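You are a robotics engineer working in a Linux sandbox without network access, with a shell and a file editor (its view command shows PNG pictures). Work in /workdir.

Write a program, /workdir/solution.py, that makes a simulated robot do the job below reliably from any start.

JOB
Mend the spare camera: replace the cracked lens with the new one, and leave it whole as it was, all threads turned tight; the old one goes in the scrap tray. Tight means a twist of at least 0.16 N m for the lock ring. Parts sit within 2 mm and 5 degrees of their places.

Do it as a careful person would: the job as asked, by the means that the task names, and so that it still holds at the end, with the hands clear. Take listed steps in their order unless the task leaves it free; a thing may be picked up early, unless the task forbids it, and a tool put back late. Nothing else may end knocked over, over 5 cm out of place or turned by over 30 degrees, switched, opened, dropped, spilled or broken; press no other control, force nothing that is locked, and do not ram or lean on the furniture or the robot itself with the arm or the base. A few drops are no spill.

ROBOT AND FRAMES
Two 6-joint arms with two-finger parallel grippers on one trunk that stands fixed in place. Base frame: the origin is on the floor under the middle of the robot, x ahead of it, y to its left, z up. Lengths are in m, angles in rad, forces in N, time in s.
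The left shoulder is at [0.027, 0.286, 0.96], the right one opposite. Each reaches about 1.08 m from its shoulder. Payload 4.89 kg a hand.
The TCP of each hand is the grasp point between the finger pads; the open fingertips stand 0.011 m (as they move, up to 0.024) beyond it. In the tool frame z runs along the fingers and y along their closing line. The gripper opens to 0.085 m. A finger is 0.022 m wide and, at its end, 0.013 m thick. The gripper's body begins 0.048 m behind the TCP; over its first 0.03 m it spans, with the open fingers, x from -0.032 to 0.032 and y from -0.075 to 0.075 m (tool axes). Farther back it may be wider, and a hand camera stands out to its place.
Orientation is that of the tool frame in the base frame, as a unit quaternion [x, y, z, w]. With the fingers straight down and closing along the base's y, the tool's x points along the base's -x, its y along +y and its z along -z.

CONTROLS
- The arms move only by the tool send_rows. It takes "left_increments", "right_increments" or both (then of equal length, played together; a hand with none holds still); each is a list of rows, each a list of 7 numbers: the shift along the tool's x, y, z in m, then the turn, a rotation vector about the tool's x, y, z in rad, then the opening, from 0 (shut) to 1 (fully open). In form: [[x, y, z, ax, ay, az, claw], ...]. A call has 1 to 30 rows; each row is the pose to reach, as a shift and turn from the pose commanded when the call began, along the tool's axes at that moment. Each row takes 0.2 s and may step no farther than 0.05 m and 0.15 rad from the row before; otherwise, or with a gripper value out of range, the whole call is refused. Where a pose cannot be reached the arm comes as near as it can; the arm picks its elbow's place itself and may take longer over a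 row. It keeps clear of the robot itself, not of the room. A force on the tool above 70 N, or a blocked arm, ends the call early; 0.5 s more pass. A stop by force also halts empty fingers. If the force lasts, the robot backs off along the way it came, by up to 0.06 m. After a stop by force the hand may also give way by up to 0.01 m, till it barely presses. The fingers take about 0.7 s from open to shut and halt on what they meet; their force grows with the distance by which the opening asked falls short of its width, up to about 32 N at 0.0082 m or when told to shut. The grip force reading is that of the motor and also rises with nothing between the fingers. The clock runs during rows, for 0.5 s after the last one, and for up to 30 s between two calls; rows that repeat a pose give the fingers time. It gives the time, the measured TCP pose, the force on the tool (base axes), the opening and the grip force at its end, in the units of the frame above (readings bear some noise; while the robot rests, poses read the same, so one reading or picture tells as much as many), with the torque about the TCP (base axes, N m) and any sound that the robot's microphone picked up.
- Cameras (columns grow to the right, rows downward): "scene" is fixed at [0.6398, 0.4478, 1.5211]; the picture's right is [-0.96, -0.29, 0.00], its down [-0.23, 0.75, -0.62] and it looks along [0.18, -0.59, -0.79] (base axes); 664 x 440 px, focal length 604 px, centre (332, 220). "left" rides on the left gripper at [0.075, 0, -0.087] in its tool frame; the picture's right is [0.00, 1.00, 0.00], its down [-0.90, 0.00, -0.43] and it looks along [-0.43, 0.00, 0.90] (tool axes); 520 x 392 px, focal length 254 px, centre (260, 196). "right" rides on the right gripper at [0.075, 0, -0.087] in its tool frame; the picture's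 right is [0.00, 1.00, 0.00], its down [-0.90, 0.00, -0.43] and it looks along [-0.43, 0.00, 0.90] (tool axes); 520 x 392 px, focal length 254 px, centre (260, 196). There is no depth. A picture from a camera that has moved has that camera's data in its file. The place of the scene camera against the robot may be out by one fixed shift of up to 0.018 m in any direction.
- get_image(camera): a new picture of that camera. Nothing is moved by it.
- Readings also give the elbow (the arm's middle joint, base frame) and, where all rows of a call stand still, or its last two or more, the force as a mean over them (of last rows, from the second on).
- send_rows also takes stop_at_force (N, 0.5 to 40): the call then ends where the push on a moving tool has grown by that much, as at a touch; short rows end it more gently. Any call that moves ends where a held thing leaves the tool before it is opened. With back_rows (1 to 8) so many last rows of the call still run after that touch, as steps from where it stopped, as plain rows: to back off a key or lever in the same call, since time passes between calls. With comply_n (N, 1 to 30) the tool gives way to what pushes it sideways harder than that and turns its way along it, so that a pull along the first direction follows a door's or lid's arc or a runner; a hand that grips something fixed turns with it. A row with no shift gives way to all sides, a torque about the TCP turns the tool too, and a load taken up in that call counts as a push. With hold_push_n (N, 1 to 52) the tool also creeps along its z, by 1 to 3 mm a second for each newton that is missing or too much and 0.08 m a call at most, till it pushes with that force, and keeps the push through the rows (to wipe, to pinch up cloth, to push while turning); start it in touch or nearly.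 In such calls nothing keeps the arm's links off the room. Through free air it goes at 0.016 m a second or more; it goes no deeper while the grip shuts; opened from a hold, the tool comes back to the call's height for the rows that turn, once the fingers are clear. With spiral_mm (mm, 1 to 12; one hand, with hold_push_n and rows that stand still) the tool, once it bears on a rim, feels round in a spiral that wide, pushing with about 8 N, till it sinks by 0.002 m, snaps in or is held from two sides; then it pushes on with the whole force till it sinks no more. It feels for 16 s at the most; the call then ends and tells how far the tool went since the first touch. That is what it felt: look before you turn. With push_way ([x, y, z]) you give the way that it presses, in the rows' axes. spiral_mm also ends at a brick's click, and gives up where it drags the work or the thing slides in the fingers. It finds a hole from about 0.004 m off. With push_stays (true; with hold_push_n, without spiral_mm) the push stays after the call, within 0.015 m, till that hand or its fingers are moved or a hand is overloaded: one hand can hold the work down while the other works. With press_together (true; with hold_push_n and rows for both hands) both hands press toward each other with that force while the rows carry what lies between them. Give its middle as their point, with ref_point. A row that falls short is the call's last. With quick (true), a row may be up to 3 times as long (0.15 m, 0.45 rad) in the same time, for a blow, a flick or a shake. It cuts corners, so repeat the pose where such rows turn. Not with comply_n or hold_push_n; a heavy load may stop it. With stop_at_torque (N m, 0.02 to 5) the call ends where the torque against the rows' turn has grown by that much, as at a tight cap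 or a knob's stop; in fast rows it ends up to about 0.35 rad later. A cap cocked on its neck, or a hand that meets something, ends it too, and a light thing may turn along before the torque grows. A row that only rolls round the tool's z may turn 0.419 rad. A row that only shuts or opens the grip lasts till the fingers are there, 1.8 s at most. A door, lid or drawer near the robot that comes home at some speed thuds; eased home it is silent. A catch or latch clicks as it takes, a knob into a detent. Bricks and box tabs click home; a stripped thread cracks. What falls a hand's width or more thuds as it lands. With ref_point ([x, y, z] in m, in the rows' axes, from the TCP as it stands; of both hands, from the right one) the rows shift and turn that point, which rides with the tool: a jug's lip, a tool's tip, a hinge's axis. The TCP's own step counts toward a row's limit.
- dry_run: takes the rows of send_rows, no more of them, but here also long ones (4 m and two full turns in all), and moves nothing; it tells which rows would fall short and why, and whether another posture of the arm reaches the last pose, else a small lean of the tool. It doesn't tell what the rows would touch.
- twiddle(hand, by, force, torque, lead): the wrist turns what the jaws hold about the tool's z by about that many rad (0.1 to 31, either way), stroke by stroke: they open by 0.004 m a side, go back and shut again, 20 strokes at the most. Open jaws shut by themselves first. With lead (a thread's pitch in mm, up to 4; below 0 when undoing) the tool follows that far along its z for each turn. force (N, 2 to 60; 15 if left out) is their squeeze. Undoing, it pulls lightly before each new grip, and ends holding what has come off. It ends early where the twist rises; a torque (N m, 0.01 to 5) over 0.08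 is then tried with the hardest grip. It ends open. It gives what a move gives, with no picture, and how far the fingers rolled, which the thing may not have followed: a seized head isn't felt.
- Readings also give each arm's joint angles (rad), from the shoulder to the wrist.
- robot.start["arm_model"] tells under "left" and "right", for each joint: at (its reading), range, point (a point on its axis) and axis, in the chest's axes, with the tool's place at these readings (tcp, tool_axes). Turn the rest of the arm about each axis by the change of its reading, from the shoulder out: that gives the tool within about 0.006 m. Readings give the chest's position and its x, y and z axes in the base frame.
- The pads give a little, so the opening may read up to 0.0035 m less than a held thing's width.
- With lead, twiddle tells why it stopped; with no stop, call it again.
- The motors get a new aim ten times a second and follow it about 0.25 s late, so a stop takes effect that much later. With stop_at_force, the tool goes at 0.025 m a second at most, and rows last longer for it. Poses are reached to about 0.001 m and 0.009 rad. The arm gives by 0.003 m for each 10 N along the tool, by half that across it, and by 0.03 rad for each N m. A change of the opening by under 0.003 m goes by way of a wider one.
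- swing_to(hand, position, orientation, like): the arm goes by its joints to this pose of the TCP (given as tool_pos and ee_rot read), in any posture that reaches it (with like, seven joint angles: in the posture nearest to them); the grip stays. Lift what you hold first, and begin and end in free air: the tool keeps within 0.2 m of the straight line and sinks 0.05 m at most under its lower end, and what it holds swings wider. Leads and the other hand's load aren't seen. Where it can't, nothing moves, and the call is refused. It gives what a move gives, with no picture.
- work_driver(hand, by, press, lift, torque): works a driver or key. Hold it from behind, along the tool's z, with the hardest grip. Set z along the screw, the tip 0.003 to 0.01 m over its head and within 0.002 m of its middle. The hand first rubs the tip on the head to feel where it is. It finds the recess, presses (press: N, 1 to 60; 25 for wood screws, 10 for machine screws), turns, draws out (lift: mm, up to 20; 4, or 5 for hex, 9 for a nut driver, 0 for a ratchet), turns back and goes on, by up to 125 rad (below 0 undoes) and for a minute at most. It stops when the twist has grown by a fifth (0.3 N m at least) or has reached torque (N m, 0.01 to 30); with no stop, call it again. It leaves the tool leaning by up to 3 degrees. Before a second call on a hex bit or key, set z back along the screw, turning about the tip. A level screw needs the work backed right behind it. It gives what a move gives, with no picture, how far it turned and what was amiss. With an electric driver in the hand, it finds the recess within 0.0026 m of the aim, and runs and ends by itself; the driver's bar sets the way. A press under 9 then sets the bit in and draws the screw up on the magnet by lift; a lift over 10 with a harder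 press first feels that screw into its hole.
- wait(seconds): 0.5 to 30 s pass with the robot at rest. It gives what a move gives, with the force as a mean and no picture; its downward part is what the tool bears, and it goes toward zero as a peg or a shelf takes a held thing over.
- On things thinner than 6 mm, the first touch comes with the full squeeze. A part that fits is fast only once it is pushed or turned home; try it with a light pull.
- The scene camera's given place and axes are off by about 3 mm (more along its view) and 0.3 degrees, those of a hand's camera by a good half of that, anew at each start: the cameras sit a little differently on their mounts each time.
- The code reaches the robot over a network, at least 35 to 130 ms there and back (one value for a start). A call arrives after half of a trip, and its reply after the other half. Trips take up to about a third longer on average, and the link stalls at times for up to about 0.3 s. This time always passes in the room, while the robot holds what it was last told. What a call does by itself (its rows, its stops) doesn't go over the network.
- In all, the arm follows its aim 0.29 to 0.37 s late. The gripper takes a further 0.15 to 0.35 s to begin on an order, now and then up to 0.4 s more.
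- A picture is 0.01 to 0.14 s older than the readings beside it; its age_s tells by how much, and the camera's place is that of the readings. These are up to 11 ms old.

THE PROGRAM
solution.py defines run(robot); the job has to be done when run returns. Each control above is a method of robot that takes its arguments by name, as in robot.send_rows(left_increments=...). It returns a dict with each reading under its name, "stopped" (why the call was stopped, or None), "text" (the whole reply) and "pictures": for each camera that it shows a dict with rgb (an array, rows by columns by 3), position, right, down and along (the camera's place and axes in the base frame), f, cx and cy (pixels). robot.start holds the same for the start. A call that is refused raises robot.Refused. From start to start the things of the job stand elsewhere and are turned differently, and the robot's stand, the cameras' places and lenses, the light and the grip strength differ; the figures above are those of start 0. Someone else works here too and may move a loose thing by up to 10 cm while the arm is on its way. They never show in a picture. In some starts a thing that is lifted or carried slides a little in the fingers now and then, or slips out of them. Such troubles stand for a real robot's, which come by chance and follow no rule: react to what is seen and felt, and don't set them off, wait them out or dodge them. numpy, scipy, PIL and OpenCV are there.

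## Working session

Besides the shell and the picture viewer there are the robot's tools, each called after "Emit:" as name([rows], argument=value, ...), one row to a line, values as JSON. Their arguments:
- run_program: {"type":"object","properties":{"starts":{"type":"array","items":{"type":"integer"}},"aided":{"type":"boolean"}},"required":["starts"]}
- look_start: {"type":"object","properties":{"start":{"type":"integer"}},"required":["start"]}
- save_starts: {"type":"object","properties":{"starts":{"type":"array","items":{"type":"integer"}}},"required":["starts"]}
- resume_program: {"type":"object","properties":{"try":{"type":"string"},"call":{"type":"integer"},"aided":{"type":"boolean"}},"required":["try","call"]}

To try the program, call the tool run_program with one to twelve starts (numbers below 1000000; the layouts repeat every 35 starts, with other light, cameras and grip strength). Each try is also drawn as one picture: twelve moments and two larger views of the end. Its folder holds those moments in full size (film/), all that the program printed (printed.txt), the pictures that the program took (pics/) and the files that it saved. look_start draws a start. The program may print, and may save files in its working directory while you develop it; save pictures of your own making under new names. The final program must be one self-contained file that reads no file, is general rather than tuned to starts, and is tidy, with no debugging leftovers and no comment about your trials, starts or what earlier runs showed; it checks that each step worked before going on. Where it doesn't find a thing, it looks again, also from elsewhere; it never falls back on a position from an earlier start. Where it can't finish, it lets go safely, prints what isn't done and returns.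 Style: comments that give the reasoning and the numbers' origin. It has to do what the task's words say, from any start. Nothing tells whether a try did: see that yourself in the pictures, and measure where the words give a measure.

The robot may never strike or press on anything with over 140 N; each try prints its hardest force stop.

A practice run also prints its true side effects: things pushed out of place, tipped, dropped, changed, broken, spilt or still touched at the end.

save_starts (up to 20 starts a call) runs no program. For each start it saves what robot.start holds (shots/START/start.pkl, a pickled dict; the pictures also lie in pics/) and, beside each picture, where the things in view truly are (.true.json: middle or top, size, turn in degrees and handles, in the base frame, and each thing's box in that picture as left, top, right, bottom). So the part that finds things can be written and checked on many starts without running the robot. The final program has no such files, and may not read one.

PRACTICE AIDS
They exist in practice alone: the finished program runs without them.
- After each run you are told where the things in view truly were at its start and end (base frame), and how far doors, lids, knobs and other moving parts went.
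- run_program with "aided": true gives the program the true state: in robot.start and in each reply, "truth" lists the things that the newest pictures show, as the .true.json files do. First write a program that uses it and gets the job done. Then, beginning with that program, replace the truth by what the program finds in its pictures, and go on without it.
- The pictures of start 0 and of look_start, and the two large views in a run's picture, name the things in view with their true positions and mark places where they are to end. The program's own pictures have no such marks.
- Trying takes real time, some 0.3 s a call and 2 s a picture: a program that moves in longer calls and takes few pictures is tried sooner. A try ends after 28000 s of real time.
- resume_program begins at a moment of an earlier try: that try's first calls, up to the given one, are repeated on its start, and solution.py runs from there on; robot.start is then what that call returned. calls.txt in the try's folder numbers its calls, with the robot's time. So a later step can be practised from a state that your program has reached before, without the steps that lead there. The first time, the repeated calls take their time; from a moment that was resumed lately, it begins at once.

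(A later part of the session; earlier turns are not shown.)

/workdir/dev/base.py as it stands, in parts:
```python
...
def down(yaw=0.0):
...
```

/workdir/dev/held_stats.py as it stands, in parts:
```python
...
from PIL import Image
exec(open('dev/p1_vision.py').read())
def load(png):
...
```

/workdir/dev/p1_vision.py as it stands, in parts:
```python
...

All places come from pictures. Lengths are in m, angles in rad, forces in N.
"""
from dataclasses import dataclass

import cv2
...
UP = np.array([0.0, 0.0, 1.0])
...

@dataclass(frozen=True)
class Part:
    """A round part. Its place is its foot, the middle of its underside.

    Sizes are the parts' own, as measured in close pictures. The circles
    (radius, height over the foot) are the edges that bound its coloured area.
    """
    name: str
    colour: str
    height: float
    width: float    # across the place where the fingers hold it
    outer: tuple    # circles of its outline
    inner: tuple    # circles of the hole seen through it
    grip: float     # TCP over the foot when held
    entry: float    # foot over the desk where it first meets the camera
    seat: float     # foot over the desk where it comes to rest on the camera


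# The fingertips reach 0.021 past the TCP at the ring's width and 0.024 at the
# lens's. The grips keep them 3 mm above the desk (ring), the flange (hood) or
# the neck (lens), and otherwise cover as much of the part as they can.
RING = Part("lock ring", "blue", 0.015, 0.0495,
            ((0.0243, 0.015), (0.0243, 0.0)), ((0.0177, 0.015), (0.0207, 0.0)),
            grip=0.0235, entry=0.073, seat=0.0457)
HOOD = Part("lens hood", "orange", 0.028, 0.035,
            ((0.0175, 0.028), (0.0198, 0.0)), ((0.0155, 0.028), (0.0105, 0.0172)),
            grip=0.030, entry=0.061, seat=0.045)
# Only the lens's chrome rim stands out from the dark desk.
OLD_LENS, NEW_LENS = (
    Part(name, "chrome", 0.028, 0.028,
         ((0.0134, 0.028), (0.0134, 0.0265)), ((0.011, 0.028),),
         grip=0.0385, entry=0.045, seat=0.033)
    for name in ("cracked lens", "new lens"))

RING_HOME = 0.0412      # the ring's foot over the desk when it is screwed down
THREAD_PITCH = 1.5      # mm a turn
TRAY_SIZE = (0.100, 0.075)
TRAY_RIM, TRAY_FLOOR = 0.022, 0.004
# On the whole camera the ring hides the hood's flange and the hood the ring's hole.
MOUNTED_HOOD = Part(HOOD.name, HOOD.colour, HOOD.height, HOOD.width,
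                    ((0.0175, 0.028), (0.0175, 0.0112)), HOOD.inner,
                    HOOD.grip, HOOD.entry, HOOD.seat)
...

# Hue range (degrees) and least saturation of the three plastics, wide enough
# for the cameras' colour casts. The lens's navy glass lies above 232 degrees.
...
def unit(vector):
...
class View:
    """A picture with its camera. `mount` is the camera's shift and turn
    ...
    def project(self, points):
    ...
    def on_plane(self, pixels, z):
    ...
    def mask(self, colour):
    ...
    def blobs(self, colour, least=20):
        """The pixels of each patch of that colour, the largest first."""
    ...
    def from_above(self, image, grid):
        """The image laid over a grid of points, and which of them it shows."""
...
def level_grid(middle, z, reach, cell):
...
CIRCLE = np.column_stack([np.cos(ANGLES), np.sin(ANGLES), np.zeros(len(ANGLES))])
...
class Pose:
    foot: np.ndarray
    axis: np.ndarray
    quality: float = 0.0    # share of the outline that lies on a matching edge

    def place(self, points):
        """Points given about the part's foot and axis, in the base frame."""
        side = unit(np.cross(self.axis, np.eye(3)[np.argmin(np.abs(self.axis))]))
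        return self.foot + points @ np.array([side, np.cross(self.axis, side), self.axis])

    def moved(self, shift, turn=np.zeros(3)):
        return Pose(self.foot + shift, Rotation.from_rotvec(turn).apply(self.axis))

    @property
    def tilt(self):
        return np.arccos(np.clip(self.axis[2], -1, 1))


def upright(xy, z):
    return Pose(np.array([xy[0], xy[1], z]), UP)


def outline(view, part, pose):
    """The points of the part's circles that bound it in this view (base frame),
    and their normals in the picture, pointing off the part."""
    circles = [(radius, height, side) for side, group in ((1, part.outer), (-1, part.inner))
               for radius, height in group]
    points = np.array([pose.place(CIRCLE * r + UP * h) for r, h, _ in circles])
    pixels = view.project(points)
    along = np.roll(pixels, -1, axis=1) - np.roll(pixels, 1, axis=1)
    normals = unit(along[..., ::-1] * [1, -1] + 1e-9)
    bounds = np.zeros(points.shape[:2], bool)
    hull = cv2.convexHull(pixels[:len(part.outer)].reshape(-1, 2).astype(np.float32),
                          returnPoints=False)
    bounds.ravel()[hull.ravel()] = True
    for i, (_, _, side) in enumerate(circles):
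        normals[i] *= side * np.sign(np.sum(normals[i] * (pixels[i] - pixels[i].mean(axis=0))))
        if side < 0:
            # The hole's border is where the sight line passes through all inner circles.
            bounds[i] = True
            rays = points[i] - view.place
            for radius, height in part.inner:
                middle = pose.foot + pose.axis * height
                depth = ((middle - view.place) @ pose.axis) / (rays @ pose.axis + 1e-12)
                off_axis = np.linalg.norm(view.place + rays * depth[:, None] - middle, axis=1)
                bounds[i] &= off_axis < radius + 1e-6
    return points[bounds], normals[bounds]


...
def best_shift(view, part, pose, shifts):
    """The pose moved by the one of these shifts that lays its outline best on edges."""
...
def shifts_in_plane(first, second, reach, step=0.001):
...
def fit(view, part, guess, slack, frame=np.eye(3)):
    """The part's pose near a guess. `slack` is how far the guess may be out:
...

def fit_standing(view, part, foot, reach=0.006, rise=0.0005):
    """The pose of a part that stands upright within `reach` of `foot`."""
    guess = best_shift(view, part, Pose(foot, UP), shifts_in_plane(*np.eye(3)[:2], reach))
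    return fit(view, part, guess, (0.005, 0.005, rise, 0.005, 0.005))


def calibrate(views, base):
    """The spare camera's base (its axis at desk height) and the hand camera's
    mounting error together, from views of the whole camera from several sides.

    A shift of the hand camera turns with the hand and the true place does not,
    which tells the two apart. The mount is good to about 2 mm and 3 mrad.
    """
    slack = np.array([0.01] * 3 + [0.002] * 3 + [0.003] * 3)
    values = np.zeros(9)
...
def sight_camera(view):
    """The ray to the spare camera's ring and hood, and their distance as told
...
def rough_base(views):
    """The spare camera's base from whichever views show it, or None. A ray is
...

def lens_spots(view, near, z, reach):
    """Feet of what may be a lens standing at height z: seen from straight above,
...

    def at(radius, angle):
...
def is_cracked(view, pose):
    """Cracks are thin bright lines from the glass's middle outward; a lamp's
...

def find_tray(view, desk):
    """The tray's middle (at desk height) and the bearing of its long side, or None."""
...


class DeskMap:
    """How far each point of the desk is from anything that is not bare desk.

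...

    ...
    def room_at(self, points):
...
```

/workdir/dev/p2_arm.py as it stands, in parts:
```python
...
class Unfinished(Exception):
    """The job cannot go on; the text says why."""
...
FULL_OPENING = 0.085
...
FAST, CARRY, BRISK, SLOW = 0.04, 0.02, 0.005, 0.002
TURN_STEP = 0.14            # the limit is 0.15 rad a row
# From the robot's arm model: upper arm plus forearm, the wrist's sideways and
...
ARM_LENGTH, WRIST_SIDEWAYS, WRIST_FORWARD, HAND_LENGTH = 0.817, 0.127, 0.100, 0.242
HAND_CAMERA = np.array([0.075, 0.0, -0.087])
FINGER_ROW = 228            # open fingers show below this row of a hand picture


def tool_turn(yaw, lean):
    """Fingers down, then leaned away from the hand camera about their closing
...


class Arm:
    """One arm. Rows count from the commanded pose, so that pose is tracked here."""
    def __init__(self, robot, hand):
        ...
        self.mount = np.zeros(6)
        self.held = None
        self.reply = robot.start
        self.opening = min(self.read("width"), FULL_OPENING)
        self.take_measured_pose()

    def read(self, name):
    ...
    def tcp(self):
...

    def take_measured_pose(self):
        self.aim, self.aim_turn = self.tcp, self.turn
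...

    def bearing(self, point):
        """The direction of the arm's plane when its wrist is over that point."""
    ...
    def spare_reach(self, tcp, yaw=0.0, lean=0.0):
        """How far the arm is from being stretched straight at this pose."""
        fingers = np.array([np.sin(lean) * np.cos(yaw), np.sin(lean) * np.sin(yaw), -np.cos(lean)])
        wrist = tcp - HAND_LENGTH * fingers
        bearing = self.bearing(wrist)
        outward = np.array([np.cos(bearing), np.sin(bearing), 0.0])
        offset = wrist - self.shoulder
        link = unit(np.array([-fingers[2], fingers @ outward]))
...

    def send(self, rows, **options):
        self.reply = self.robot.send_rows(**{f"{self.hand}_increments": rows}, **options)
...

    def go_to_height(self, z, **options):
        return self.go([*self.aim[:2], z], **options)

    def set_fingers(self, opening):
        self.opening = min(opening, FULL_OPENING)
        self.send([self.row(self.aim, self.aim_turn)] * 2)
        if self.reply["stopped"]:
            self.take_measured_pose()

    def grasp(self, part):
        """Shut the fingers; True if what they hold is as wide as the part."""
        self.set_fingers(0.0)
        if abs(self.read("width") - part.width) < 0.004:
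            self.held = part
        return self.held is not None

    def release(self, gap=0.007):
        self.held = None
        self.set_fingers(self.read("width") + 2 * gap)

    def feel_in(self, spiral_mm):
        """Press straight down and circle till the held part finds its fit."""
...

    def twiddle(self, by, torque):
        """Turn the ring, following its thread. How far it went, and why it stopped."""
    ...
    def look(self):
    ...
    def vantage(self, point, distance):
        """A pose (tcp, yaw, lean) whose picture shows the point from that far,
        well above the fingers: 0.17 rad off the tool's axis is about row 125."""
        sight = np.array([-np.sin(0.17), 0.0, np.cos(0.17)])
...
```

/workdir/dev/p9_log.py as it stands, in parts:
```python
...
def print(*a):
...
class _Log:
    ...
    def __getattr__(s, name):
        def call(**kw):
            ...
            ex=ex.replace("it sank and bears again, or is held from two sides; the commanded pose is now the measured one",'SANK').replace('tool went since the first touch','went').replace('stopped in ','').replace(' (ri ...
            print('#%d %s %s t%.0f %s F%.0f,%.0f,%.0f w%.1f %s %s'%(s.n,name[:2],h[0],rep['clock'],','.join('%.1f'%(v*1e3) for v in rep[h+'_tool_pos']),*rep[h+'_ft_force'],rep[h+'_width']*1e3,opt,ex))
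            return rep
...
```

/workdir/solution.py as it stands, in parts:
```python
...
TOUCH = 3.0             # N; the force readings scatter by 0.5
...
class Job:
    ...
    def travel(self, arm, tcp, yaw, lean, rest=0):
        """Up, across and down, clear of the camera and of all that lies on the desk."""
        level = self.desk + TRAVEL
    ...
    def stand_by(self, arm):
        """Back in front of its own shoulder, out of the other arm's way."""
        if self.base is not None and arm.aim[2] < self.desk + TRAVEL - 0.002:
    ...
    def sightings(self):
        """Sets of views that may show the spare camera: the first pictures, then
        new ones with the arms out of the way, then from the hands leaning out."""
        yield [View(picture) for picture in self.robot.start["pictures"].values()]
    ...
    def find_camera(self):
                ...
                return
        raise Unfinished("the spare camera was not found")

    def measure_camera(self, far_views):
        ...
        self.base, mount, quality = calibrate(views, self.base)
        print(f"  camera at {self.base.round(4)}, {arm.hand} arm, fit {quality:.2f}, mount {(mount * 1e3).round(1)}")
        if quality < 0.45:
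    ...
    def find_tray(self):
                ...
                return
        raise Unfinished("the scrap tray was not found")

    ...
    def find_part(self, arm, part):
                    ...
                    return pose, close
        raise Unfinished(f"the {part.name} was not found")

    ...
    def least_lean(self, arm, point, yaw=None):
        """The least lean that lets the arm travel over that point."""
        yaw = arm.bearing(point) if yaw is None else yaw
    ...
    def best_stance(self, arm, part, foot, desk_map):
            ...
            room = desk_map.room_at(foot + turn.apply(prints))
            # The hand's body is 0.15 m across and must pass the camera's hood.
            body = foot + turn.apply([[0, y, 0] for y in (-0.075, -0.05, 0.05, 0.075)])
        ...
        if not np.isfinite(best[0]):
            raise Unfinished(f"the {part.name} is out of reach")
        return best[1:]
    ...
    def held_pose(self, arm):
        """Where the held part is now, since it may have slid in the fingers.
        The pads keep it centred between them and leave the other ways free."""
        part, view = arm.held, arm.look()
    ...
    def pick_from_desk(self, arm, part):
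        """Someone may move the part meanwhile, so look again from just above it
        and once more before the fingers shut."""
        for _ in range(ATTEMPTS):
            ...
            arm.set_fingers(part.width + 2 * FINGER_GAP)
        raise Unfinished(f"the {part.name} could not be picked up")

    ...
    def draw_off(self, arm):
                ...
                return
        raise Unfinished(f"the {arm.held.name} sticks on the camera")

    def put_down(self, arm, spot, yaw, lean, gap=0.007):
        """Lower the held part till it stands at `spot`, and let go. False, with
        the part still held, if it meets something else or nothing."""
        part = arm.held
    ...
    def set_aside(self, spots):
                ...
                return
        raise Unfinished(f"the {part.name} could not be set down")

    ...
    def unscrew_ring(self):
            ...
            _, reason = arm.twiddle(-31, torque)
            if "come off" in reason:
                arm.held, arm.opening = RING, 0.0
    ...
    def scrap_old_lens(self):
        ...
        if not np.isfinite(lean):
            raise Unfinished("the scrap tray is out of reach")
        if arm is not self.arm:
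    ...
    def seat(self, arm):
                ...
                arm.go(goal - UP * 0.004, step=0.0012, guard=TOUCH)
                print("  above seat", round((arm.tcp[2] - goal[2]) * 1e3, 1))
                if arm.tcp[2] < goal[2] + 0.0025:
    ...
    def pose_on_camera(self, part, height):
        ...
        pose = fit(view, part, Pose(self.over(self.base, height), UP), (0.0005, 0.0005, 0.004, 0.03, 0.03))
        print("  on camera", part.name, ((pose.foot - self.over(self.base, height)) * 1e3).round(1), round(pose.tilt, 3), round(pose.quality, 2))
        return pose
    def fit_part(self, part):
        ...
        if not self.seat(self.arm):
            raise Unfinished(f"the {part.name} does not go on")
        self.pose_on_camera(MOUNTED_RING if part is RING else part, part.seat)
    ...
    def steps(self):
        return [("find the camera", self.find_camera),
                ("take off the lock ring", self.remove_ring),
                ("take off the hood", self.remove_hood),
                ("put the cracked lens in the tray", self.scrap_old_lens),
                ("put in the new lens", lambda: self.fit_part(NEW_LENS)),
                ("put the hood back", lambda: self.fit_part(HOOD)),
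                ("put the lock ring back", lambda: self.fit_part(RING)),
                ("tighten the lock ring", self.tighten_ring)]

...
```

View /workdir/dev/m.png

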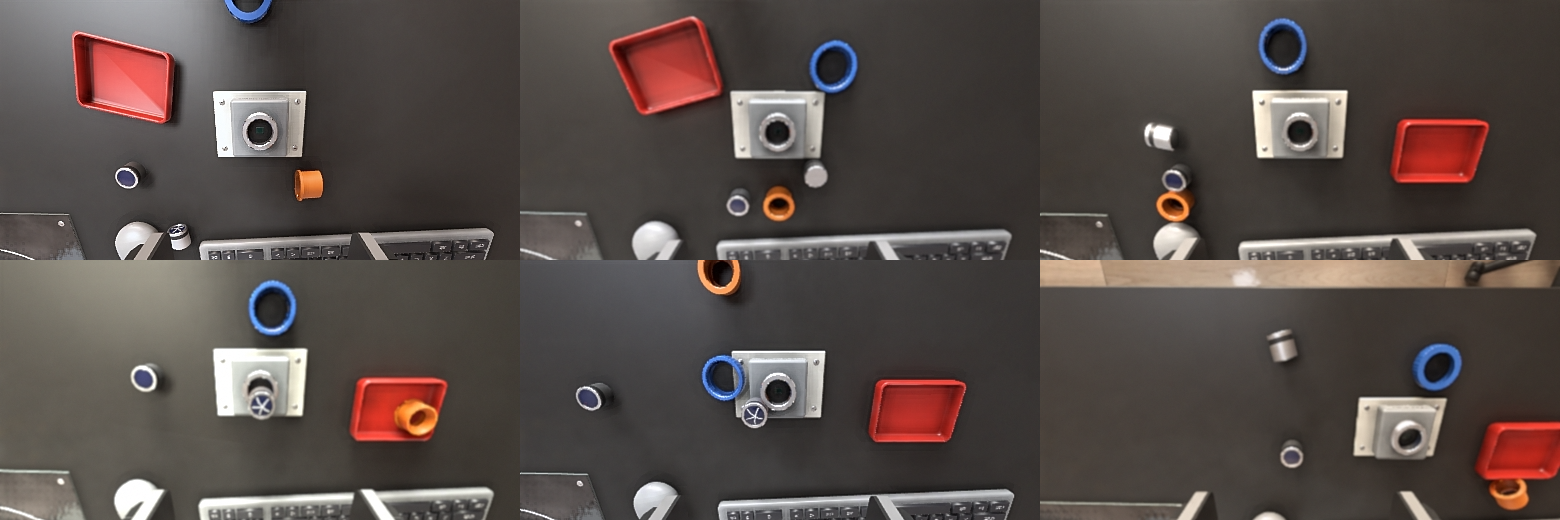

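```bash
cd /workdir && mkdir -p dev/old && cp dev/p[123]_*.py dev/old/ && python3 - <<'EOF'
s=open('dev/p2_arm.py').read()
a=s.index("    def take_measured_pose(self):"); b=s.index("    def bearing(self, point):")
s=s[:a]+'''    @property
    def pose(self):
        """The commanded x, y, z, yaw and lean."""
        return np.array([*self.aim, self.yaw, self.lean])

    def note_command(self, pose):
        self.aim, (self.yaw, self.lean) = pose[:3], pose[3:]
        self.aim_turn = tool_turn(self.yaw, self.lean)

    def take_measured_pose(self):
        self.aim, self.aim_turn, self.readings = self.tcp, self.turn, 1
        _, closing, fingers = self.turn.as_matrix().T
        yaw = np.arctan2(-closing[0], closing[1])
        # The joints tell which way round the wrist is wound.
        joints = self.read("joint angles")
        wound = self.side * (joints[-1] - joints[0])
        self.yaw = yaw + 2 * np.pi * np.round((wound - yaw) / (2 * np.pi))
        self.lean = np.arctan2(fingers[:2] @ heading(yaw)[:2], -fingers[2])

'''+s[b:]
a=s.index("    def send(self, rows, **options):"); b=s.index("    def go_to_height(")
s=s[:a]+'''    def send(self, poses, **options):
        back = self.aim_turn.inv()
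        rows = [[*back.apply(pose[:3] - self.aim), *(back * tool_turn(*pose[3:])).as_rotvec(),
                 self.opening / FULL_OPENING] for pose in poses]
        if "hold_push_n" in options:
            options["push_way"] = back.apply(-UP).tolist()
        self.reply = self.robot.send_rows(**{f"{self.hand}_increments": np.array(rows).tolist()},
                                          **options)
        stopped = self.reply["stopped"] or ""
        way = poses[-1] - self.pose
        if "row's line" in stopped and np.linalg.norm(way[:3]) > 0.001:
            self.note_command(self.pose + way * ((self.tcp - self.aim) @ way[:3]) / (way[:3] @ way[:3]))
        elif stopped or np.linalg.norm((self.tcp - poses[-1][:3])[:2]) > 0.006:
            self.take_measured_pose()
        else:
            self.note_command(poses[-1])
        # The opening may read 3.5 mm under a held thing's width.
        if self.held and (self.read("width") < self.held.width - 0.006 or "left the tool" in stopped):
            self.held = None
            self.take_measured_pose()
            raise Dropped
        return not stopped

    def go(self, tcp, yaw=None, lean=None, step=FAST, guard=None, rest=0):
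        """Move in a straight line. With `guard` (N) stop at a touch; `rest` rows
        let the arm come to rest for a picture. True if it got there."""
        begin = self.pose
        end = np.array([*tcp, self.yaw if yaw is None else yaw, self.lean if lean is None else lean])
        count = int(np.ceil(max(np.linalg.norm((end - begin)[:3]) / step,
                                np.linalg.norm((end - begin)[3:]) / TURN_STEP, 1)))
        path = [*np.linspace(begin, end, count + 1)[1:]] + [end] * rest
        # At most 20 rows a call, so that no row turns by more than half a circle.
        for first in range(0, len(path), 20):
            poses = path[first:first + 20]
            if not self.send(poses, **({"stop_at_force": guard} if guard else {})):
                return False
            if np.linalg.norm(self.tcp - poses[-1][:3]) > 0.006:
                self.take_measured_pose()
                return False
        if step <= BRISK:
            # After slow rows the readings scatter round the true commanded pose.
            # Their running mean works off the error that stops leave in the tracked one.
            self.readings = min(self.readings + 1, 8)
            self.aim = self.aim + (self.tcp - self.aim) / self.readings
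        return True

'''+s[b:]
a=s.index("    def set_fingers("); b=s.index("    def grasp(")
s=s[:a]+'''    def set_fingers(self, opening):
        self.opening = min(opening, FULL_OPENING)
        self.send([self.pose] * 2)

'''+s[b:]
a=s.index("    def feel_in("); b=s.index("    def twiddle(")
s=s[:a]+'''    def feel_in(self):
        """Press straight down and circle till the held part finds its fit."""
        self.send([self.pose] * 3, hold_push_n=8, spiral_mm=3)
        self.take_measured_pose()

    def slide(self, tcp, lean):
        """Move sideways while bearing down lightly; the height follows what is below."""
        end = np.array([*tcp, self.yaw, lean])
        self.send(np.linspace(self.pose, end, 9)[1:], hold_push_n=TOUCH)
        self.aim = np.append(self.aim[:2], self.tcp[2])

'''+s[b:]
s=s.replace("TURN_STEP = 0.14            # the limit is 0.15 rad a row","TURN_STEP = 0.13            # the limit is 0.15 rad a row\nTOUCH = 3.0                 # N; the force readings scatter by 0.5")
s=s.replace('''def tool_turn(yaw, lean):''','''def heading(yaw):
    return np.array([np.cos(yaw), np.sin(yaw), 0.0])


def tool_turn(yaw, lean):''')
s=s.replace('''        fingers = np.array([np.sin(lean) * np.cos(yaw), np.sin(lean) * np.sin(yaw), -np.cos(lean)])
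        wrist = tcp - HAND_LENGTH * fingers
        bearing = self.bearing(wrist)
        outward = np.array([np.cos(bearing), np.sin(bearing), 0.0])
''','''        fingers = np.sin(lean) * heading(yaw) - np.cos(lean) * UP
        wrist = tcp - HAND_LENGTH * fingers
        outward = heading(self.bearing(wrist))
''')
s=s.replace("        self.held = None\n        self.reply = robot.start","        self.held = None\n        self.standing_by = False\n        self.reply = robot.start")
open('dev/p2_arm.py','w').write(s)

s=open('dev/p1_vision.py').read()
s=s.replace('''THREAD_PITCH = 1.5      # mm a turn
''','''RING_LIP = 0.0077       # the underside of the ring's inner lip, over its foot
THREAD_PITCH = 1.5      # mm a turn
BODY_TOP = 0.031        # the camera's housing, round the neck
''')
a=s.index("def fit_standing("); b=s.index("def calibrate(")
s=s[:a]+'''def fit_standing(view, part, foot, reach, play=0.0005):
    """The pose of a part that stands within `reach` of `foot`. `play` is the
    doubt about its height; what is not flat on its support may tilt as well."""
    guess = best_shift(view, part, Pose(foot, UP), shifts_in_plane(*np.eye(3)[:2], reach))
    tilt = min(10 * play, 0.04)
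    return fit(view, part, guess, (0.005, 0.005, play, tilt, tilt))


'''+s[b:]
a=s.index("def find_tray("); b=s.index("class DeskMap:")
s=s[:a]+'''@dataclass
class Tray:
    middle: np.ndarray      # at desk height
    bearing: float          # of its long side

    def contains(self, points, margin=0.0):
        local = Rotation.from_euler("z", -self.bearing).apply(np.reshape(points - self.middle, (-1, 3)))
        inside = np.all(np.abs(local[:, :2]) < np.array(TRAY_SIZE) / 2 - margin, axis=1)
        return inside.reshape(np.shape(points)[:-1])

    def holds_lens(self, view):
        """However it lies, a lens hides over 600 mm2 of the red; half of that counts."""
        grid = level_grid(self.middle, self.middle[2] + 0.8 * TRAY_RIM, 0.065, 0.001)
        plastic, seen = view.from_above(view.mask("red") | view.mask("orange") | view.mask("blue"), grid)
        hidden = (seen & (plastic == 0) & self.contains(grid, 0.007)).astype(np.uint8)
        return cv2.morphologyEx(hidden, cv2.MORPH_OPEN, np.ones((7, 7), np.uint8)).sum() > 300


def sight_tray(view, desk):
    """The scrap tray, a red rectangle of its size, or None."""
    for blob in view.blobs("red", 150):
        # Seen at a slant, the walls widen its outline evenly about half their height.
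        points = view.on_plane(blob, desk + 0.6 * TRAY_RIM)[:, :2].astype(np.float32)
        ray = view.ray(blob.mean(axis=0))
        widening = TRAY_RIM * np.linalg.norm(ray[:2]) / max(-ray[2], 0.2)
        corners = cv2.boxPoints(cv2.minAreaRect(points))
        sides = sorted((corners[1] - corners[0], corners[2] - corners[1]),
                       key=lambda side: -np.linalg.norm(side))
        error = np.linalg.norm(sides, axis=1) - TRAY_SIZE
        if np.all((error > -0.012) & (error < 0.014 + widening)):
            return Tray(np.append(corners.mean(axis=0), desk), np.arctan2(sides[0][1], sides[0][0]))
    return None


'''+s[b:]
s=s.replace("from dataclasses import dataclass\n","from dataclasses import dataclass, replace\nfrom itertools import islice\n")
a=s.index("MOUNTED_HOOD = "); b=s.index("# Hue range")
s=s[:a]+'''MOUNTED_HOOD = replace(HOOD, outer=((0.0175, 0.028), (0.0175, 0.0112)))
MOUNTED_RING = replace(RING, inner=(), seat=RING_HOME)

'''+s[b:]
a=s.index("def upright("); b=s.index("def outline(")
s=s[:a]+s[b:]
open('dev/p1_vision.py','w').write(s)
EOF
cat > dev/p3_job.py <<'EOF'


# --------------------------------------------------------------------------
# The job
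# --------------------------------------------------------------------------

TRAVEL = 0.110          # TCP over the desk: a held ring clears the hood by 13 mm
FINGER_REACH = 0.024    # the fingertips past the TCP, at most
FINGER_GAP = 0.009      # between an open finger and the part
LEAST_SPARE_REACH = 0.005
RING_LEAD = 0.16        # tilt that puts one side of the ring's lip 3 mm below its middle
TIGHT = 0.32            # N m, twice what the job asks, as the readings scatter by 0.03
ATTEMPTS = 8


def apart(first, second):
    """The level distance between points."""
    return np.linalg.norm((first - second)[..., :2], axis=-1)


class Job:
    def __init__(self, robot):
        self.robot = robot
        self.arms = [Arm(robot, hand) for hand in ("right", "left")]
        self.arm = self.arms[0]     # the arm that works on the camera
        self.base = None            # the spare camera's axis, at desk height
        self.tray = None
        self.untouched = {RING, HOOD, OLD_LENS}     # still as they were on the camera
        self.places = {}            # part -> where its foot was last
        self.parking = {}           # part -> free stances (foot, yaw) on the desk

    @property
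    def desk(self):
        return self.base[2]

    def over(self, point, height):
        return np.array([point[0], point[1], self.desk + height])

    # ---- getting about ----

    def rise(self, arm):
        if self.base is not None and arm.aim[2] < self.desk + TRAVEL - 0.002:
            arm.go_to_height(self.desk + TRAVEL, step=0.01)

    def stand_by(self, arm):
        """Back in front of its own shoulder, out of the other arm's way."""
        if not arm.standing_by:
            self.rise(arm)
            arm.standing_by = arm.go(arm.shoulder + [0.42, -0.06 * arm.side, 0.10], 0.0, 0.0)

    def travel(self, arm, tcp, yaw, lean, rest=0):
        """Up, across and down, clear of the camera and of all that lies on the desk."""
        for other in self.arms:
            if other is not arm:
                self.stand_by(other)
        arm.standing_by = False
        self.rise(arm)
        level = self.desk + TRAVEL
        there = arm.go([*tcp[:2], max(tcp[2], level)], yaw, lean, step=CARRY if arm.held else FAST,
                       rest=rest if tcp[2] >= level else 0)
        if there and tcp[2] < level:
            there = arm.go(tcp, step=0.01, guard=2 * TOUCH, rest=rest)
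        return there

    def look_at(self, arm, point, distance):
        self.rise(arm)
        if not arm.held:
            arm.opening = FULL_OPENING
        self.travel(arm, *arm.vantage(point, distance), rest=1)
        return arm.look()

    def scene(self):
        for arm in self.arms:
            self.stand_by(arm)
        return View(self.robot.get_image(camera="scene")["pictures"]["scene"])

    def survey(self, arm, first=None):
        """Views of the desk, each taken only when asked for: a close one of
        `first`, then five round the camera, then the scene camera's."""
        if first is not None:
            yield self.look_at(arm, first, 0.25)
        inward = unit((arm.shoulder - self.base) * [1, 1, 0])
        sideways = np.cross(UP, inward)
        for shift in (0 * inward, 0.12 * inward, 0.18 * sideways, -0.18 * sideways, -0.10 * inward):
            yield self.look_at(arm, self.base + shift, 0.30)
        yield self.scene()

    # ---- finding the camera ----

    def far_views(self):
        """Sets of views that may show the spare camera: the first pictures, then
        new ones with the arms out of the way, then from the hands leaning out."""
        yield [View(picture) for picture in self.robot.start["pictures"].values()]
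        yield [self.scene()] + [arm.look() for arm in self.arms]
        for yaw in (0.5, 0.0):
            for arm in self.arms:
                arm.standing_by = False
                arm.go(arm.shoulder + [0.55, -0.20 * arm.side, 0.12], -arm.side * yaw, 0.45, rest=1)
            yield [arm.look() for arm in self.arms]

    def find_camera(self):
        for views in self.far_views():
            self.base = rough_base(views)
            if self.base is not None:
                self.choose_arm(views)
                if self.measure_camera(views):
                    return
        raise Unfinished("the spare camera was not found")

    def choose_arm(self, views):
        """The arm that reaches the camera best; if both do with ease, the one nearer the new lens."""
        lenses = [spot for view in views for spot in lens_spots(view, self.base, self.desk, 0.3)]

        def fitness(arm):
            spare = arm.spare_reach(self.over(self.base, TRAVEL))
            to_lens = arm.spare_reach(self.over(lenses[0], TRAVEL)) if lenses else spare
            return min(spare, 0.03) + 0.1 * to_lens

        self.arm = max(self.arms, key=fitness)

    def measure_camera(self, far_views):
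        """Find the camera's axis to a few tenths of a millimetre; False if it is not there."""
        arm = self.arm
        for distance in (0.28, 0.20):
            view = self.look_at(arm, self.over(self.base, 0.06), distance)
            if sight_camera(view) is None:
                return False
            self.base = rough_base([*far_views, view])
        hood = fit_standing(view, MOUNTED_HOOD, self.over(self.base, HOOD.seat), 0.02, 0.015)
        self.base = hood.foot - UP * HOOD.seat
        # One leaning view settles the height; the turned ones the axis.
        bearing = arm.bearing(self.base)
        slanted = self.over(self.base, 0.06) - tool_turn(bearing, 0.5).apply([0, 0, 0.075])
        arm.go(slanted, bearing, 0.5, rest=2)
        views = [view, arm.look()]
        for yaw in (1.8, 0.0, -1.8):
            arm.go(self.over(self.base, TRAVEL), yaw, 0.0, rest=2)
            views.append(arm.look())
        self.base, mount, quality = calibrate(views, self.base)
        print(f"  camera at {self.base.round(4)}, {arm.hand} arm, fit {quality:.2f}, mount {(mount * 1e3).round(1)}")  # DEV
        if quality < 0.45:
            return False
        arm.mount = mount
        return True

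    # ---- finding the loose things ----

    def find_tray(self):
        """Returns the view that shows it."""
        for view in self.survey(self.arm, self.tray and self.tray.middle):
            tray = sight_tray(view, self.desk)
            if tray:
                self.tray = tray
                return view
        raise Unfinished("the scrap tray was not found")

    def candidates(self, view, part):
        """Rough feet of what may be that part. One that has slipped may also
        stand on the camera's housing, on its seat, or on the rim above that."""
        spots = []
        for height, reach in ((0.0, 0.40), (BODY_TOP, 0.05), (part.seat, 0.015), (part.entry, 0.03)):
            if part.colour == "chrome":
                found = lens_spots(view, self.base, self.desk + height, reach)
            else:
                found = coloured_spots(view, part, self.desk + height)
            spots += [spot for spot in found
                      if (0.0 if height else 0.04) <= apart(spot, self.base) < 1.4 * reach]
        if part is NEW_LENS and OLD_LENS in self.places:
            spots = [spot for spot in spots if apart(spot, self.places[OLD_LENS]) > 0.015]
        return spots

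    def fit_loose(self, view, part, foot, reach):
        """The part's pose near that foot, on whatever it stands on."""
        if self.tray and self.tray.contains(foot) and foot[2] < self.desk + TRAY_FLOOR:
            foot = self.over(foot, TRAY_FLOOR)
        on_desk = foot[2] < self.desk + 0.002
        shape = MOUNTED_RING if part is RING and apart(foot, self.base) < 0.012 else part
        return fit_standing(view, shape, foot, reach, 0.0005 if on_desk else 0.004)

    def locate(self, arm, part):
        """The part's pose, and the close view that shows it."""
        for view in self.survey(arm, self.places.get(part)):
            for spot in self.candidates(view, part)[:4]:
                close = view
                off_middle = np.linalg.norm(view.project(spot) - [view.centre[0], VANTAGE_ROW])
                if np.linalg.norm(view.place - spot) > 0.27 or off_middle > 35:
                    close = self.look_at(arm, spot, 0.25)
                poses = [self.fit_loose(close, part, other, 0.012)
                         for other in self.candidates(close, part) if apart(other, spot) < 0.04]
                print("  poses", part.name, [(pose.foot.round(4).tolist(), round(float(pose.quality), 2)) for pose in poses])  # DEV
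                for pose in sorted(poses, key=lambda pose: -pose.quality):
                    if pose.quality > 0.55 and (part.colour != "chrome"
                                                or is_cracked(close, pose) == (part is OLD_LENS)):
                        self.places[part] = pose.foot
                        return pose, close
        raise Unfinished(f"the {part.name} was not found")

    def sits_on_camera(self, part):
        """Whether the part is on its seat, as seen from above. Such a picture tells
        its height to 0.6 mm; a cocked lens or an unscrewed ring is 3 mm or more too high."""
        self.travel(self.arm, self.over(self.base, TRAVEL), 0.0, 0.0, rest=2)
        seat = self.over(self.base, part.seat)
        pose = fit(self.arm.look(), part, Pose(seat, UP), (0.0005, 0.0005, 0.004, 0.03, 0.03))
        print("  on camera", part.name, ((pose.foot - seat) * 1e3).round(1), round(pose.tilt, 3), round(pose.quality, 2))  # DEV
        if pose.quality < 0.45 or abs(pose.foot[2] - seat[2]) > 0.0022 or apart(pose.foot, seat) > 0.003:
            return False
        self.places[part] = np.append(pose.foot[:2], seat[2])
        return True

    # ---- choosing how to hold ----

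    def least_lean(self, arm, point, yaw=None):
        """The least lean that lets the arm travel over that point."""
        yaw = arm.bearing(point) if yaw is None else yaw
        for lean in np.arange(0, 0.8, 0.025):
            if arm.spare_reach(self.over(point, TRAVEL), yaw, lean) > LEAST_SPARE_REACH:
                return lean
        return np.inf

    def best_stance(self, arm, part, foot, desk_map, blocked=()):
        """The yaw and lean that leave the fingers most room and lean the least,
        away from the yaws at which they have met something."""
        out = part.width / 2 + FINGER_GAP
        # A finger is 22 mm wide; its links, higher up, stand out by 30 mm more.
        prints = np.array([[x, side * (out + y), 0] for side in (-1, 1)
                           for x in (-0.011, 0.011) for y in (0.003, 0.013, 0.03)])
        # The hand's body is 0.15 m across and must pass the camera's hood.
        body = [[0, y, 0] for y in (-0.075, -0.05, -0.025, 0.025, 0.05, 0.075)]
        stances = []
        for yaw in np.arange(-1.5, 1.51, 0.15):
            lean = self.least_lean(arm, foot, yaw)
            turn = Rotation.from_euler("z", yaw)
            cramp = np.clip(0.01 - desk_map.room_at(foot + turn.apply(prints)), 0, None).mean()
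            passing = np.clip(0.05 - apart(foot + turn.apply(body), self.base), 0, None).max()
            cost = (3 * lean + 0.1 * abs(yaw) + 100 * cramp + 30 * passing
                    + sum(np.cos(yaw - other) ** 8 for other in blocked))
            stances.append((cost, yaw, lean))
        cost, yaw, lean = min(stances)
        if not np.isfinite(cost):
            raise Unfinished(f"the {part.name} is out of reach")
        return yaw, lean

    def plan_parking(self, part):
        """Choose three stances on bare desk, near the camera and well away from other things."""
        desk_map = DeskMap(islice(self.survey(self.arm), 2), self.base, 0.26)
        points = desk_map.grid[::3, ::3].reshape(-1, 3)
        room, distance = desk_map.room_at(points), apart(points, self.base)
        stances = []
        for i in np.argsort(distance + 4 * np.clip(0.07 - room, 0, None)):
            if (room[i] > part.width / 2 + 0.012 and distance[i] > 0.09
                    and all(apart(points[i], other) > 0.05 for other, _ in stances)
                    and self.arm.spare_reach(self.over(points[i], TRAVEL)) > 0.015):
                stances.append((points[i], self.best_stance(self.arm, part, points[i], desk_map)[0]))
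                if len(stances) == 3:
                    break
        if not stances:
            raise Unfinished(f"there is no free place on the desk for the {part.name}")
        self.parking[part] = stances

    # ---- picking up ----

    def pick(self, arm, part, lean=0.0):
        """Take the part from wherever it is, with at least that lean, and lift it."""
        blocked = []
        for _ in range(ATTEMPTS):
            if part in self.untouched:
                self.untouched.remove(part)
                foot = self.places[part] = self.over(self.base, RING_HOME if part is RING else part.seat)
                view = None
            else:
                pose, view = self.locate(arm, part)
                foot = pose.foot
            if apart(foot, self.base) > 0.004 or foot[2] > self.desk + part.seat + 0.005:
                self.grasp_loose(arm, part, foot, view, lean, blocked)
            elif part is RING:
                self.unscrew_ring(foot[2] - self.desk)
            else:
                self.grasp_seated(arm, part, lean)
            if arm.held:
                self.lift(arm)
                return
        raise Unfinished(f"the {part.name} could not be picked up")

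    def grasp_loose(self, arm, part, foot, view, least_lean, blocked):
        """Someone may move the part meanwhile, so look again from just above it
        and once more before the fingers shut."""
        own_outline = np.vstack([foot + CIRCLE * part.outer[-1][0] + UP * height
                                 for height in (0, part.height)])
        desk_map = DeskMap([view], self.over(foot, 0.0), 0.11, own_outline)
        yaw, lean = self.best_stance(arm, part, foot, desk_map, blocked)
        # A leaning fingertip reaches lower with its corner.
        lean = max(lean, least_lean)
        grip = UP * (part.grip + 0.005 * lean)
        arm.opening = part.width + 2 * FINGER_GAP
        self.travel(arm, foot + UP * (part.height + FINGER_REACH + 0.008), yaw, lean, rest=1)
        pose = self.fit_loose(arm.look(), part, foot, 0.005)
        if pose.quality < 0.45:
            return
        arm.go(pose.foot + grip, step=0.003, guard=TOUCH)
        if np.linalg.norm(arm.tcp - pose.foot - grip) > 0.005:
            blocked.append(yaw)
            return
        pose = self.fit_loose(arm.look(), part, pose.foot, 0.004)
        if pose.quality > 0.45 and apart(pose.foot, arm.tcp) < 0.004 and arm.grasp(part):
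            if pose.foot[2] < self.desk + 0.002:
                self.parking.setdefault(part, [(self.over(pose.foot, 0.0), yaw)])

    def grasp_seated(self, arm, part, lean):
        arm.opening = part.width + 2 * FINGER_GAP
        grip = self.over(self.base, part.seat + part.grip + 0.005 * lean)
        self.travel(arm, grip + UP * 0.012, arm.bearing(self.base) if lean else 0.0, lean)
        if arm.go(grip, step=SLOW, guard=TOUCH):
            arm.grasp(part)

    def reach_round_ring(self, foot_height):
        arm = self.arm
        arm.opening = RING.width + 2 * 0.007
        grip = self.over(self.base, foot_height + RING.grip - 0.001)
        self.travel(arm, grip + UP * 0.010, 0.0, 0.0)
        return arm.go(grip, step=0.0015, guard=2 * TOUCH)

    def unscrew_ring(self, foot_height):
        """The thread is three turns long, and a call does about two and a half."""
        arm = self.arm
        if self.reach_round_ring(foot_height):
            for torque in (0.6, 0.6, 0.9):
                if "come off" in arm.twiddle(-31, torque)[1]:
                    arm.held, arm.opening = RING, 0.0
                    return

    def lift(self, arm):
        """Straight up. Off the camera it goes slowly, and the part should come freely."""
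        if apart(arm.aim, self.base) > 0.05:
            self.rise(arm)
            return
        for _ in range(3):
            if arm.go_to_height(self.desk + TRAVEL, step=0.003, guard=12):
                return
        raise Unfinished(f"the {arm.held.name} sticks on the camera")

    # ---- putting down ----

    def held_pose(self, arm):
        """Where the held part is now, since it may have slid in the fingers.
        The pads keep it centred between them and leave the other ways free."""
        part, view = arm.held, arm.look()
        closing = arm.turn.apply([0, 1, 0])
        frame = np.array([np.cross(closing, UP), closing, UP])
        guess = Pose(arm.tcp - UP * part.grip, UP)
        starts = guess, best_shift(view, part, guess, shifts_in_plane(frame[0], UP, 0.014))
        pose = max((fit(view, part, start, (0.004, 0.0005, 0.004, 0.01, 0.08), frame) for start in starts),
                   key=lambda pose: pose.quality)
        print("  held", part.name, ((pose.foot - guess.foot) @ frame.T * 1e3).round(1), (pose.axis @ frame.T).round(3), round(pose.quality, 2))  # DEV
        return pose if pose.quality > 0.4 else guess

    def put_down(self, arm, spot, yaw, gap=0.007):
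        """Lower the held part till it stands at `spot`, and let go. False, with
        the part still held, if it meets something else or nothing."""
        part = arm.held
        self.travel(arm, self.over(spot, TRAVEL), yaw, arm.lean, rest=1)
        goal = spot + arm.tcp - self.held_pose(arm).foot
        if (arm.go(goal + UP * 0.012, step=BRISK, guard=TOUCH)
                and arm.go(goal - UP * 0.012, step=SLOW, guard=TOUCH)):
            return False
        # An early touch may only mean that the part has slid down since the last look.
        if arm.tcp[2] > goal[2] + 0.005 and self.held_pose(arm).foot[2] > spot[2] + 0.009:
            return False
        self.places[part] = spot
        arm.release(gap)
        self.rise(arm)
        return True

    def set_aside(self, arm):
        part = arm.held
        if part not in self.parking:
            self.plan_parking(part)
        if not any(self.put_down(arm, spot, yaw) for spot, yaw in self.parking[part]):
            raise Unfinished(f"the {part.name} could not be set down")

    def put_in_tray(self, arm):
        """The fingers open along the tray's length, as far as the reach allows."""
        middle = self.tray.middle
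        yaws = [yaw for yaw in np.arange(-1.6, 1.61, 0.1)
                if self.least_lean(arm, middle, yaw) <= arm.lean + 0.01] or [arm.bearing(middle)]
        yaw = min(yaws, key=lambda yaw: abs(np.cos(yaw - self.tray.bearing)))
        return self.put_down(arm, middle + UP * TRAY_FLOOR, yaw, gap=0.004)

    def ease_over_hood(self, arm, ring):
        """Work the held ring's lip over the hood's top; True if it went.

        The lip clears the hood by 0.4 mm, less than the arm's error, and a level
        ring only drags the loose hood about. So the ring leads with its near side,
        which dips past the hood's rim, and slides forward. That side gathers the
        hood into the middle of the hole, and the ring sinks as it is levelled.
        """
        level, way = arm.lean, heading(arm.yaw)
        lip = arm.turn.inv().apply(ring.foot + ring.axis * RING_LIP - arm.tcp)
        top = self.places[HOOD] + UP * HOOD.height

        def tcp_for(lip_place, lean):
            return lip_place - tool_turn(arm.yaw, lean).apply(lip)

        def lip_now():
            return arm.aim + arm.aim_turn.apply(lip)

        lean, start = level + RING_LEAD, top - 0.0015 * way
        arm.go(tcp_for(start + UP * 0.006, lean), lean=lean, step=0.003, guard=TOUCH)
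        arm.go(tcp_for(start - UP * 0.0055, lean), lean=lean, step=0.001, guard=2)
        for stroke in range(6):
            print("  lip", stroke, round((top[2] - lip_now()[2]) * 1e3, 1))  # DEV
            if lip_now()[2] < top[2] - 0.0045:
                return arm.go(tcp_for(lip_now(), level), lean=level, step=0.0007)
            # The hood gives way by up to 3 mm; then it pushes back.
            gathered = -way @ arm.read("ft_force") > 4
            if gathered or stroke >= 3:
                lean = max(level, lean - RING_LEAD / 2)
            arm.slide(tcp_for(lip_now() + (0.0 if gathered or stroke > 3 else 0.002) * way, lean), lean)
        arm.go(tcp_for(lip_now() + UP * 0.004, level), lean=level, step=SLOW)
        return False

    def seat(self, arm):
        """Lower the held part onto the camera and let go. False, with the part
        still held, if it will not go or needs a better grip."""
        part = arm.held
        yaw = arm.bearing(self.base) if arm.lean > 0.02 else 0.0
        self.travel(arm, self.over(self.base, TRAVEL), yaw, arm.lean, rest=1)
        pose = self.held_pose(arm)
        offset = pose.foot - arm.tcp
        covered = offset[2] + part.height + FINGER_REACH
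        if pose.tilt > 0.08 or covered < 0.009 or np.linalg.norm(offset[:2]) > 0.007:
            return False
        goal = self.over(self.base, part.seat) - offset
        if part is not RING:
            arm.go(goal + UP * (part.entry - part.seat + 0.005), step=BRISK, guard=TOUCH)
        elif self.ease_over_hood(arm, pose):
            arm.go([*goal[:2], arm.aim[2]], step=0.0007)
        else:
            return False
        for _ in range(2):
            arm.go_to_height(goal[2] - 0.004, step=0.0012, guard=TOUCH)
            print("  above seat", round((arm.tcp[2] - goal[2]) * 1e3, 1))  # DEV
            if arm.tcp[2] < goal[2] + 0.0015:
                break
            arm.feel_in()
        if arm.tcp[2] > goal[2] + 0.0015:
            # Either it is stuck, or it has slid in the fingers and is home.
            pose = self.held_pose(arm)
            if pose.tilt > 0.08 or pose.foot[2] > self.desk + part.seat + 0.004:
                return False
        self.places[part] = self.over(self.base, part.seat)
        arm.release()
        return True

    def carry(self, arm, part, deliver=None, lean=0.0):
        """Pick the part up and deliver it; if that fails, or without `deliver`, stand
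        it on the desk. False if it slipped out. The caller checks where it ended up."""
        try:
            self.pick(arm, part, lean)
            if not (deliver and deliver(arm)):
                self.lift(arm)
                self.set_aside(arm)
            return True
        except Dropped:
            print(f"The {part.name} slipped out of the fingers.")
            self.places[part] = self.over(arm.tcp, 0.0)
            self.robot.wait(seconds=2)      # till it has stopped rolling
            return False

    # ---- the steps ----

    def find_things(self):
        """Nothing is taken apart before all that the job needs has been seen."""
        self.find_camera()
        self.find_tray()
        self.locate(self.arm, NEW_LENS)

    def take_off(self, part):
        for _ in range(ATTEMPTS):
            self.plan_parking(part)
            if self.carry(self.arm, part):
                if self.fit_loose(self.arm.look(), part, self.places[part], 0.006).quality > 0.45:
                    return
        raise Unfinished(f"the {part.name} could not be set aside")

    def scrap_old_lens(self):
        for _ in range(ATTEMPTS):
            view = self.find_tray()
            if OLD_LENS not in self.untouched and self.tray.holds_lens(view):
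                return
            points = self.places.get(OLD_LENS, self.base), self.tray.middle
            leans = {arm: max(self.least_lean(arm, point) for point in points) for arm in self.arms}
            # The other arm takes over only if it saves a good deal of lean.
            arm = min(self.arms, key=lambda arm: leans[arm] + 0.2 * (arm is not self.arm))
            if not np.isfinite(leans[arm]):
                raise Unfinished("the scrap tray is out of reach")
            self.carry(arm, OLD_LENS, self.put_in_tray, leans[arm])
        raise Unfinished("the cracked lens could not be put in the tray")

    def put_on(self, part):
        shape = replace(MOUNTED_RING, seat=RING.seat) if part is RING else part
        for _ in range(ATTEMPTS):
            self.carry(self.arm, part, self.seat)
            if self.sits_on_camera(shape):
                return
            if part is RING and not self.sits_on_camera(HOOD):
                self.places[HOOD] = self.over(self.base, HOOD.seat)
        raise Unfinished(f"the {part.name} does not go on")

    def tighten_ring(self):
        """Tight is the twist reached with the ring all the way down. One that binds
        higher up, or turns on and on, is not on its thread: off, and on again."""
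        for _ in range(3):
            rolled, reason = 0.0, ""
            if self.reach_round_ring(RING.seat):
                # The thread takes about 19 rad; 12 more allow for its start.
                while rolled < 30 and "torque asked for" not in reason:
                    turned, reason = self.arm.twiddle(31 - rolled, TIGHT)
                    rolled += max(turned, 3.0)
            if self.sits_on_camera(MOUNTED_RING) and "torque asked for" in reason:
                return
            self.put_on(RING)
        raise Unfinished("the lock ring does not turn tight")

    def steps(self):
        return [("find the camera, the tray and the new lens", self.find_things),
                ("take off the lock ring", lambda: self.take_off(RING)),
                ("take off the hood", lambda: self.take_off(HOOD)),
                ("put the cracked lens in the tray", self.scrap_old_lens),
                ("put in the new lens", lambda: self.put_on(NEW_LENS)),
                ("put the hood back", lambda: self.put_on(HOOD)),
                ("put the lock ring back", lambda: self.put_on(RING)),
                ("tighten the lock ring", self.tighten_ring),
                ("see that the cracked lens is still in the tray", self.scrap_old_lens)]

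    def leave(self):
        """Set down what is still held, and take the hands away."""
        for arm in self.arms:
            try:
                if arm.held:
                    self.lift(arm)
                    self.set_aside(arm)
            except Unfinished:
                arm.go_to_height(self.desk + FINGER_REACH, step=BRISK, guard=TOUCH)
                arm.release()
            except Dropped:
                print("A part slipped out of the fingers.")
            self.stand_by(arm)


def run(robot):
    job = Job(robot)
    steps = job.steps()
    try:
        while steps:
            steps[0][1]()
            print("Done:", steps.pop(0)[0])
    except (Unfinished, robot.Refused) as trouble:
        print(f"Stopped: {trouble}. Not done: " + "; ".join(name for name, _ in steps))
    job.leave()
EOF
python3 - <<'EOF'
s=open('/workdir/dev/p1_vision.py').read()
s=s.replace('''def lens_spots(''','''def coloured_spots(view, part, z):
    """Feet of the patches of the part's colour and size, if they stand at height z."""
    spots = []
    for blob in view.blobs(part.colour, 60):
        points = view.on_plane(blob, z + part.height / 2)[:, :2].astype(np.float32)
        middle, radius = cv2.minEnclosingCircle(points)
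        if 0.6 < 2 * radius / part.width < 1.9:
            spots.append(np.array([*middle, z]))
    return spots


def lens_spots(''',1)
open('/workdir/dev/p1_vision.py','w').write(s)
s=open('/workdir/dev/p2_arm.py').read()
s=s.replace("FINGER_ROW = 228            # open fingers show below this row of a hand picture\n","FINGER_ROW = 228            # open fingers show below this row of a hand picture\nVANTAGE_ROW = 125           # what lies 0.17 rad off the tool's axis shows in this row\n")
s=s.replace('''        """A pose (tcp, yaw, lean) whose picture shows the point from that far,
        well above the fingers: 0.17 rad off the tool's axis is about row 125."""''','''        """A pose (tcp, yaw, lean) whose picture shows the point from that far,
        well above the fingers."""''')
s=s.replace('''        if abs(self.read("width") - part.width) < 0.004:
            self.held = part
        return self.held is not None
''','''        if abs(self.read("width") - part.width) < 0.004:
            self.held = part
        else:
            self.set_fingers(part.width + 0.014)
        return self.held is not None
''').replace('"""Shut the fingers; True if what they hold is as wide as the part."""','"""Shut the fingers, and open them again unless what they hold is as wide as the part."""')
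open('/workdir/dev/p2_arm.py','w').write(s)
EOF
cat > dev/mk.sh <<'EOF'
cd /workdir
if [ "$1" = final ]; then cat dev/p1_vision.py dev/p2_arm.py dev/p3_job.py | grep -v '# DEV$' > solution.py
else cat dev/p1_vision.py dev/p2_arm.py dev/p3_job.py dev/p9_log.py $1 > solution.py; fi
python3 -m py_compile solution.py
EOF
bash dev/mk.sh; python3 -m pyflakes solution.py 2>&1 | head
```

```text
python3.13: No module named pyflakes
```

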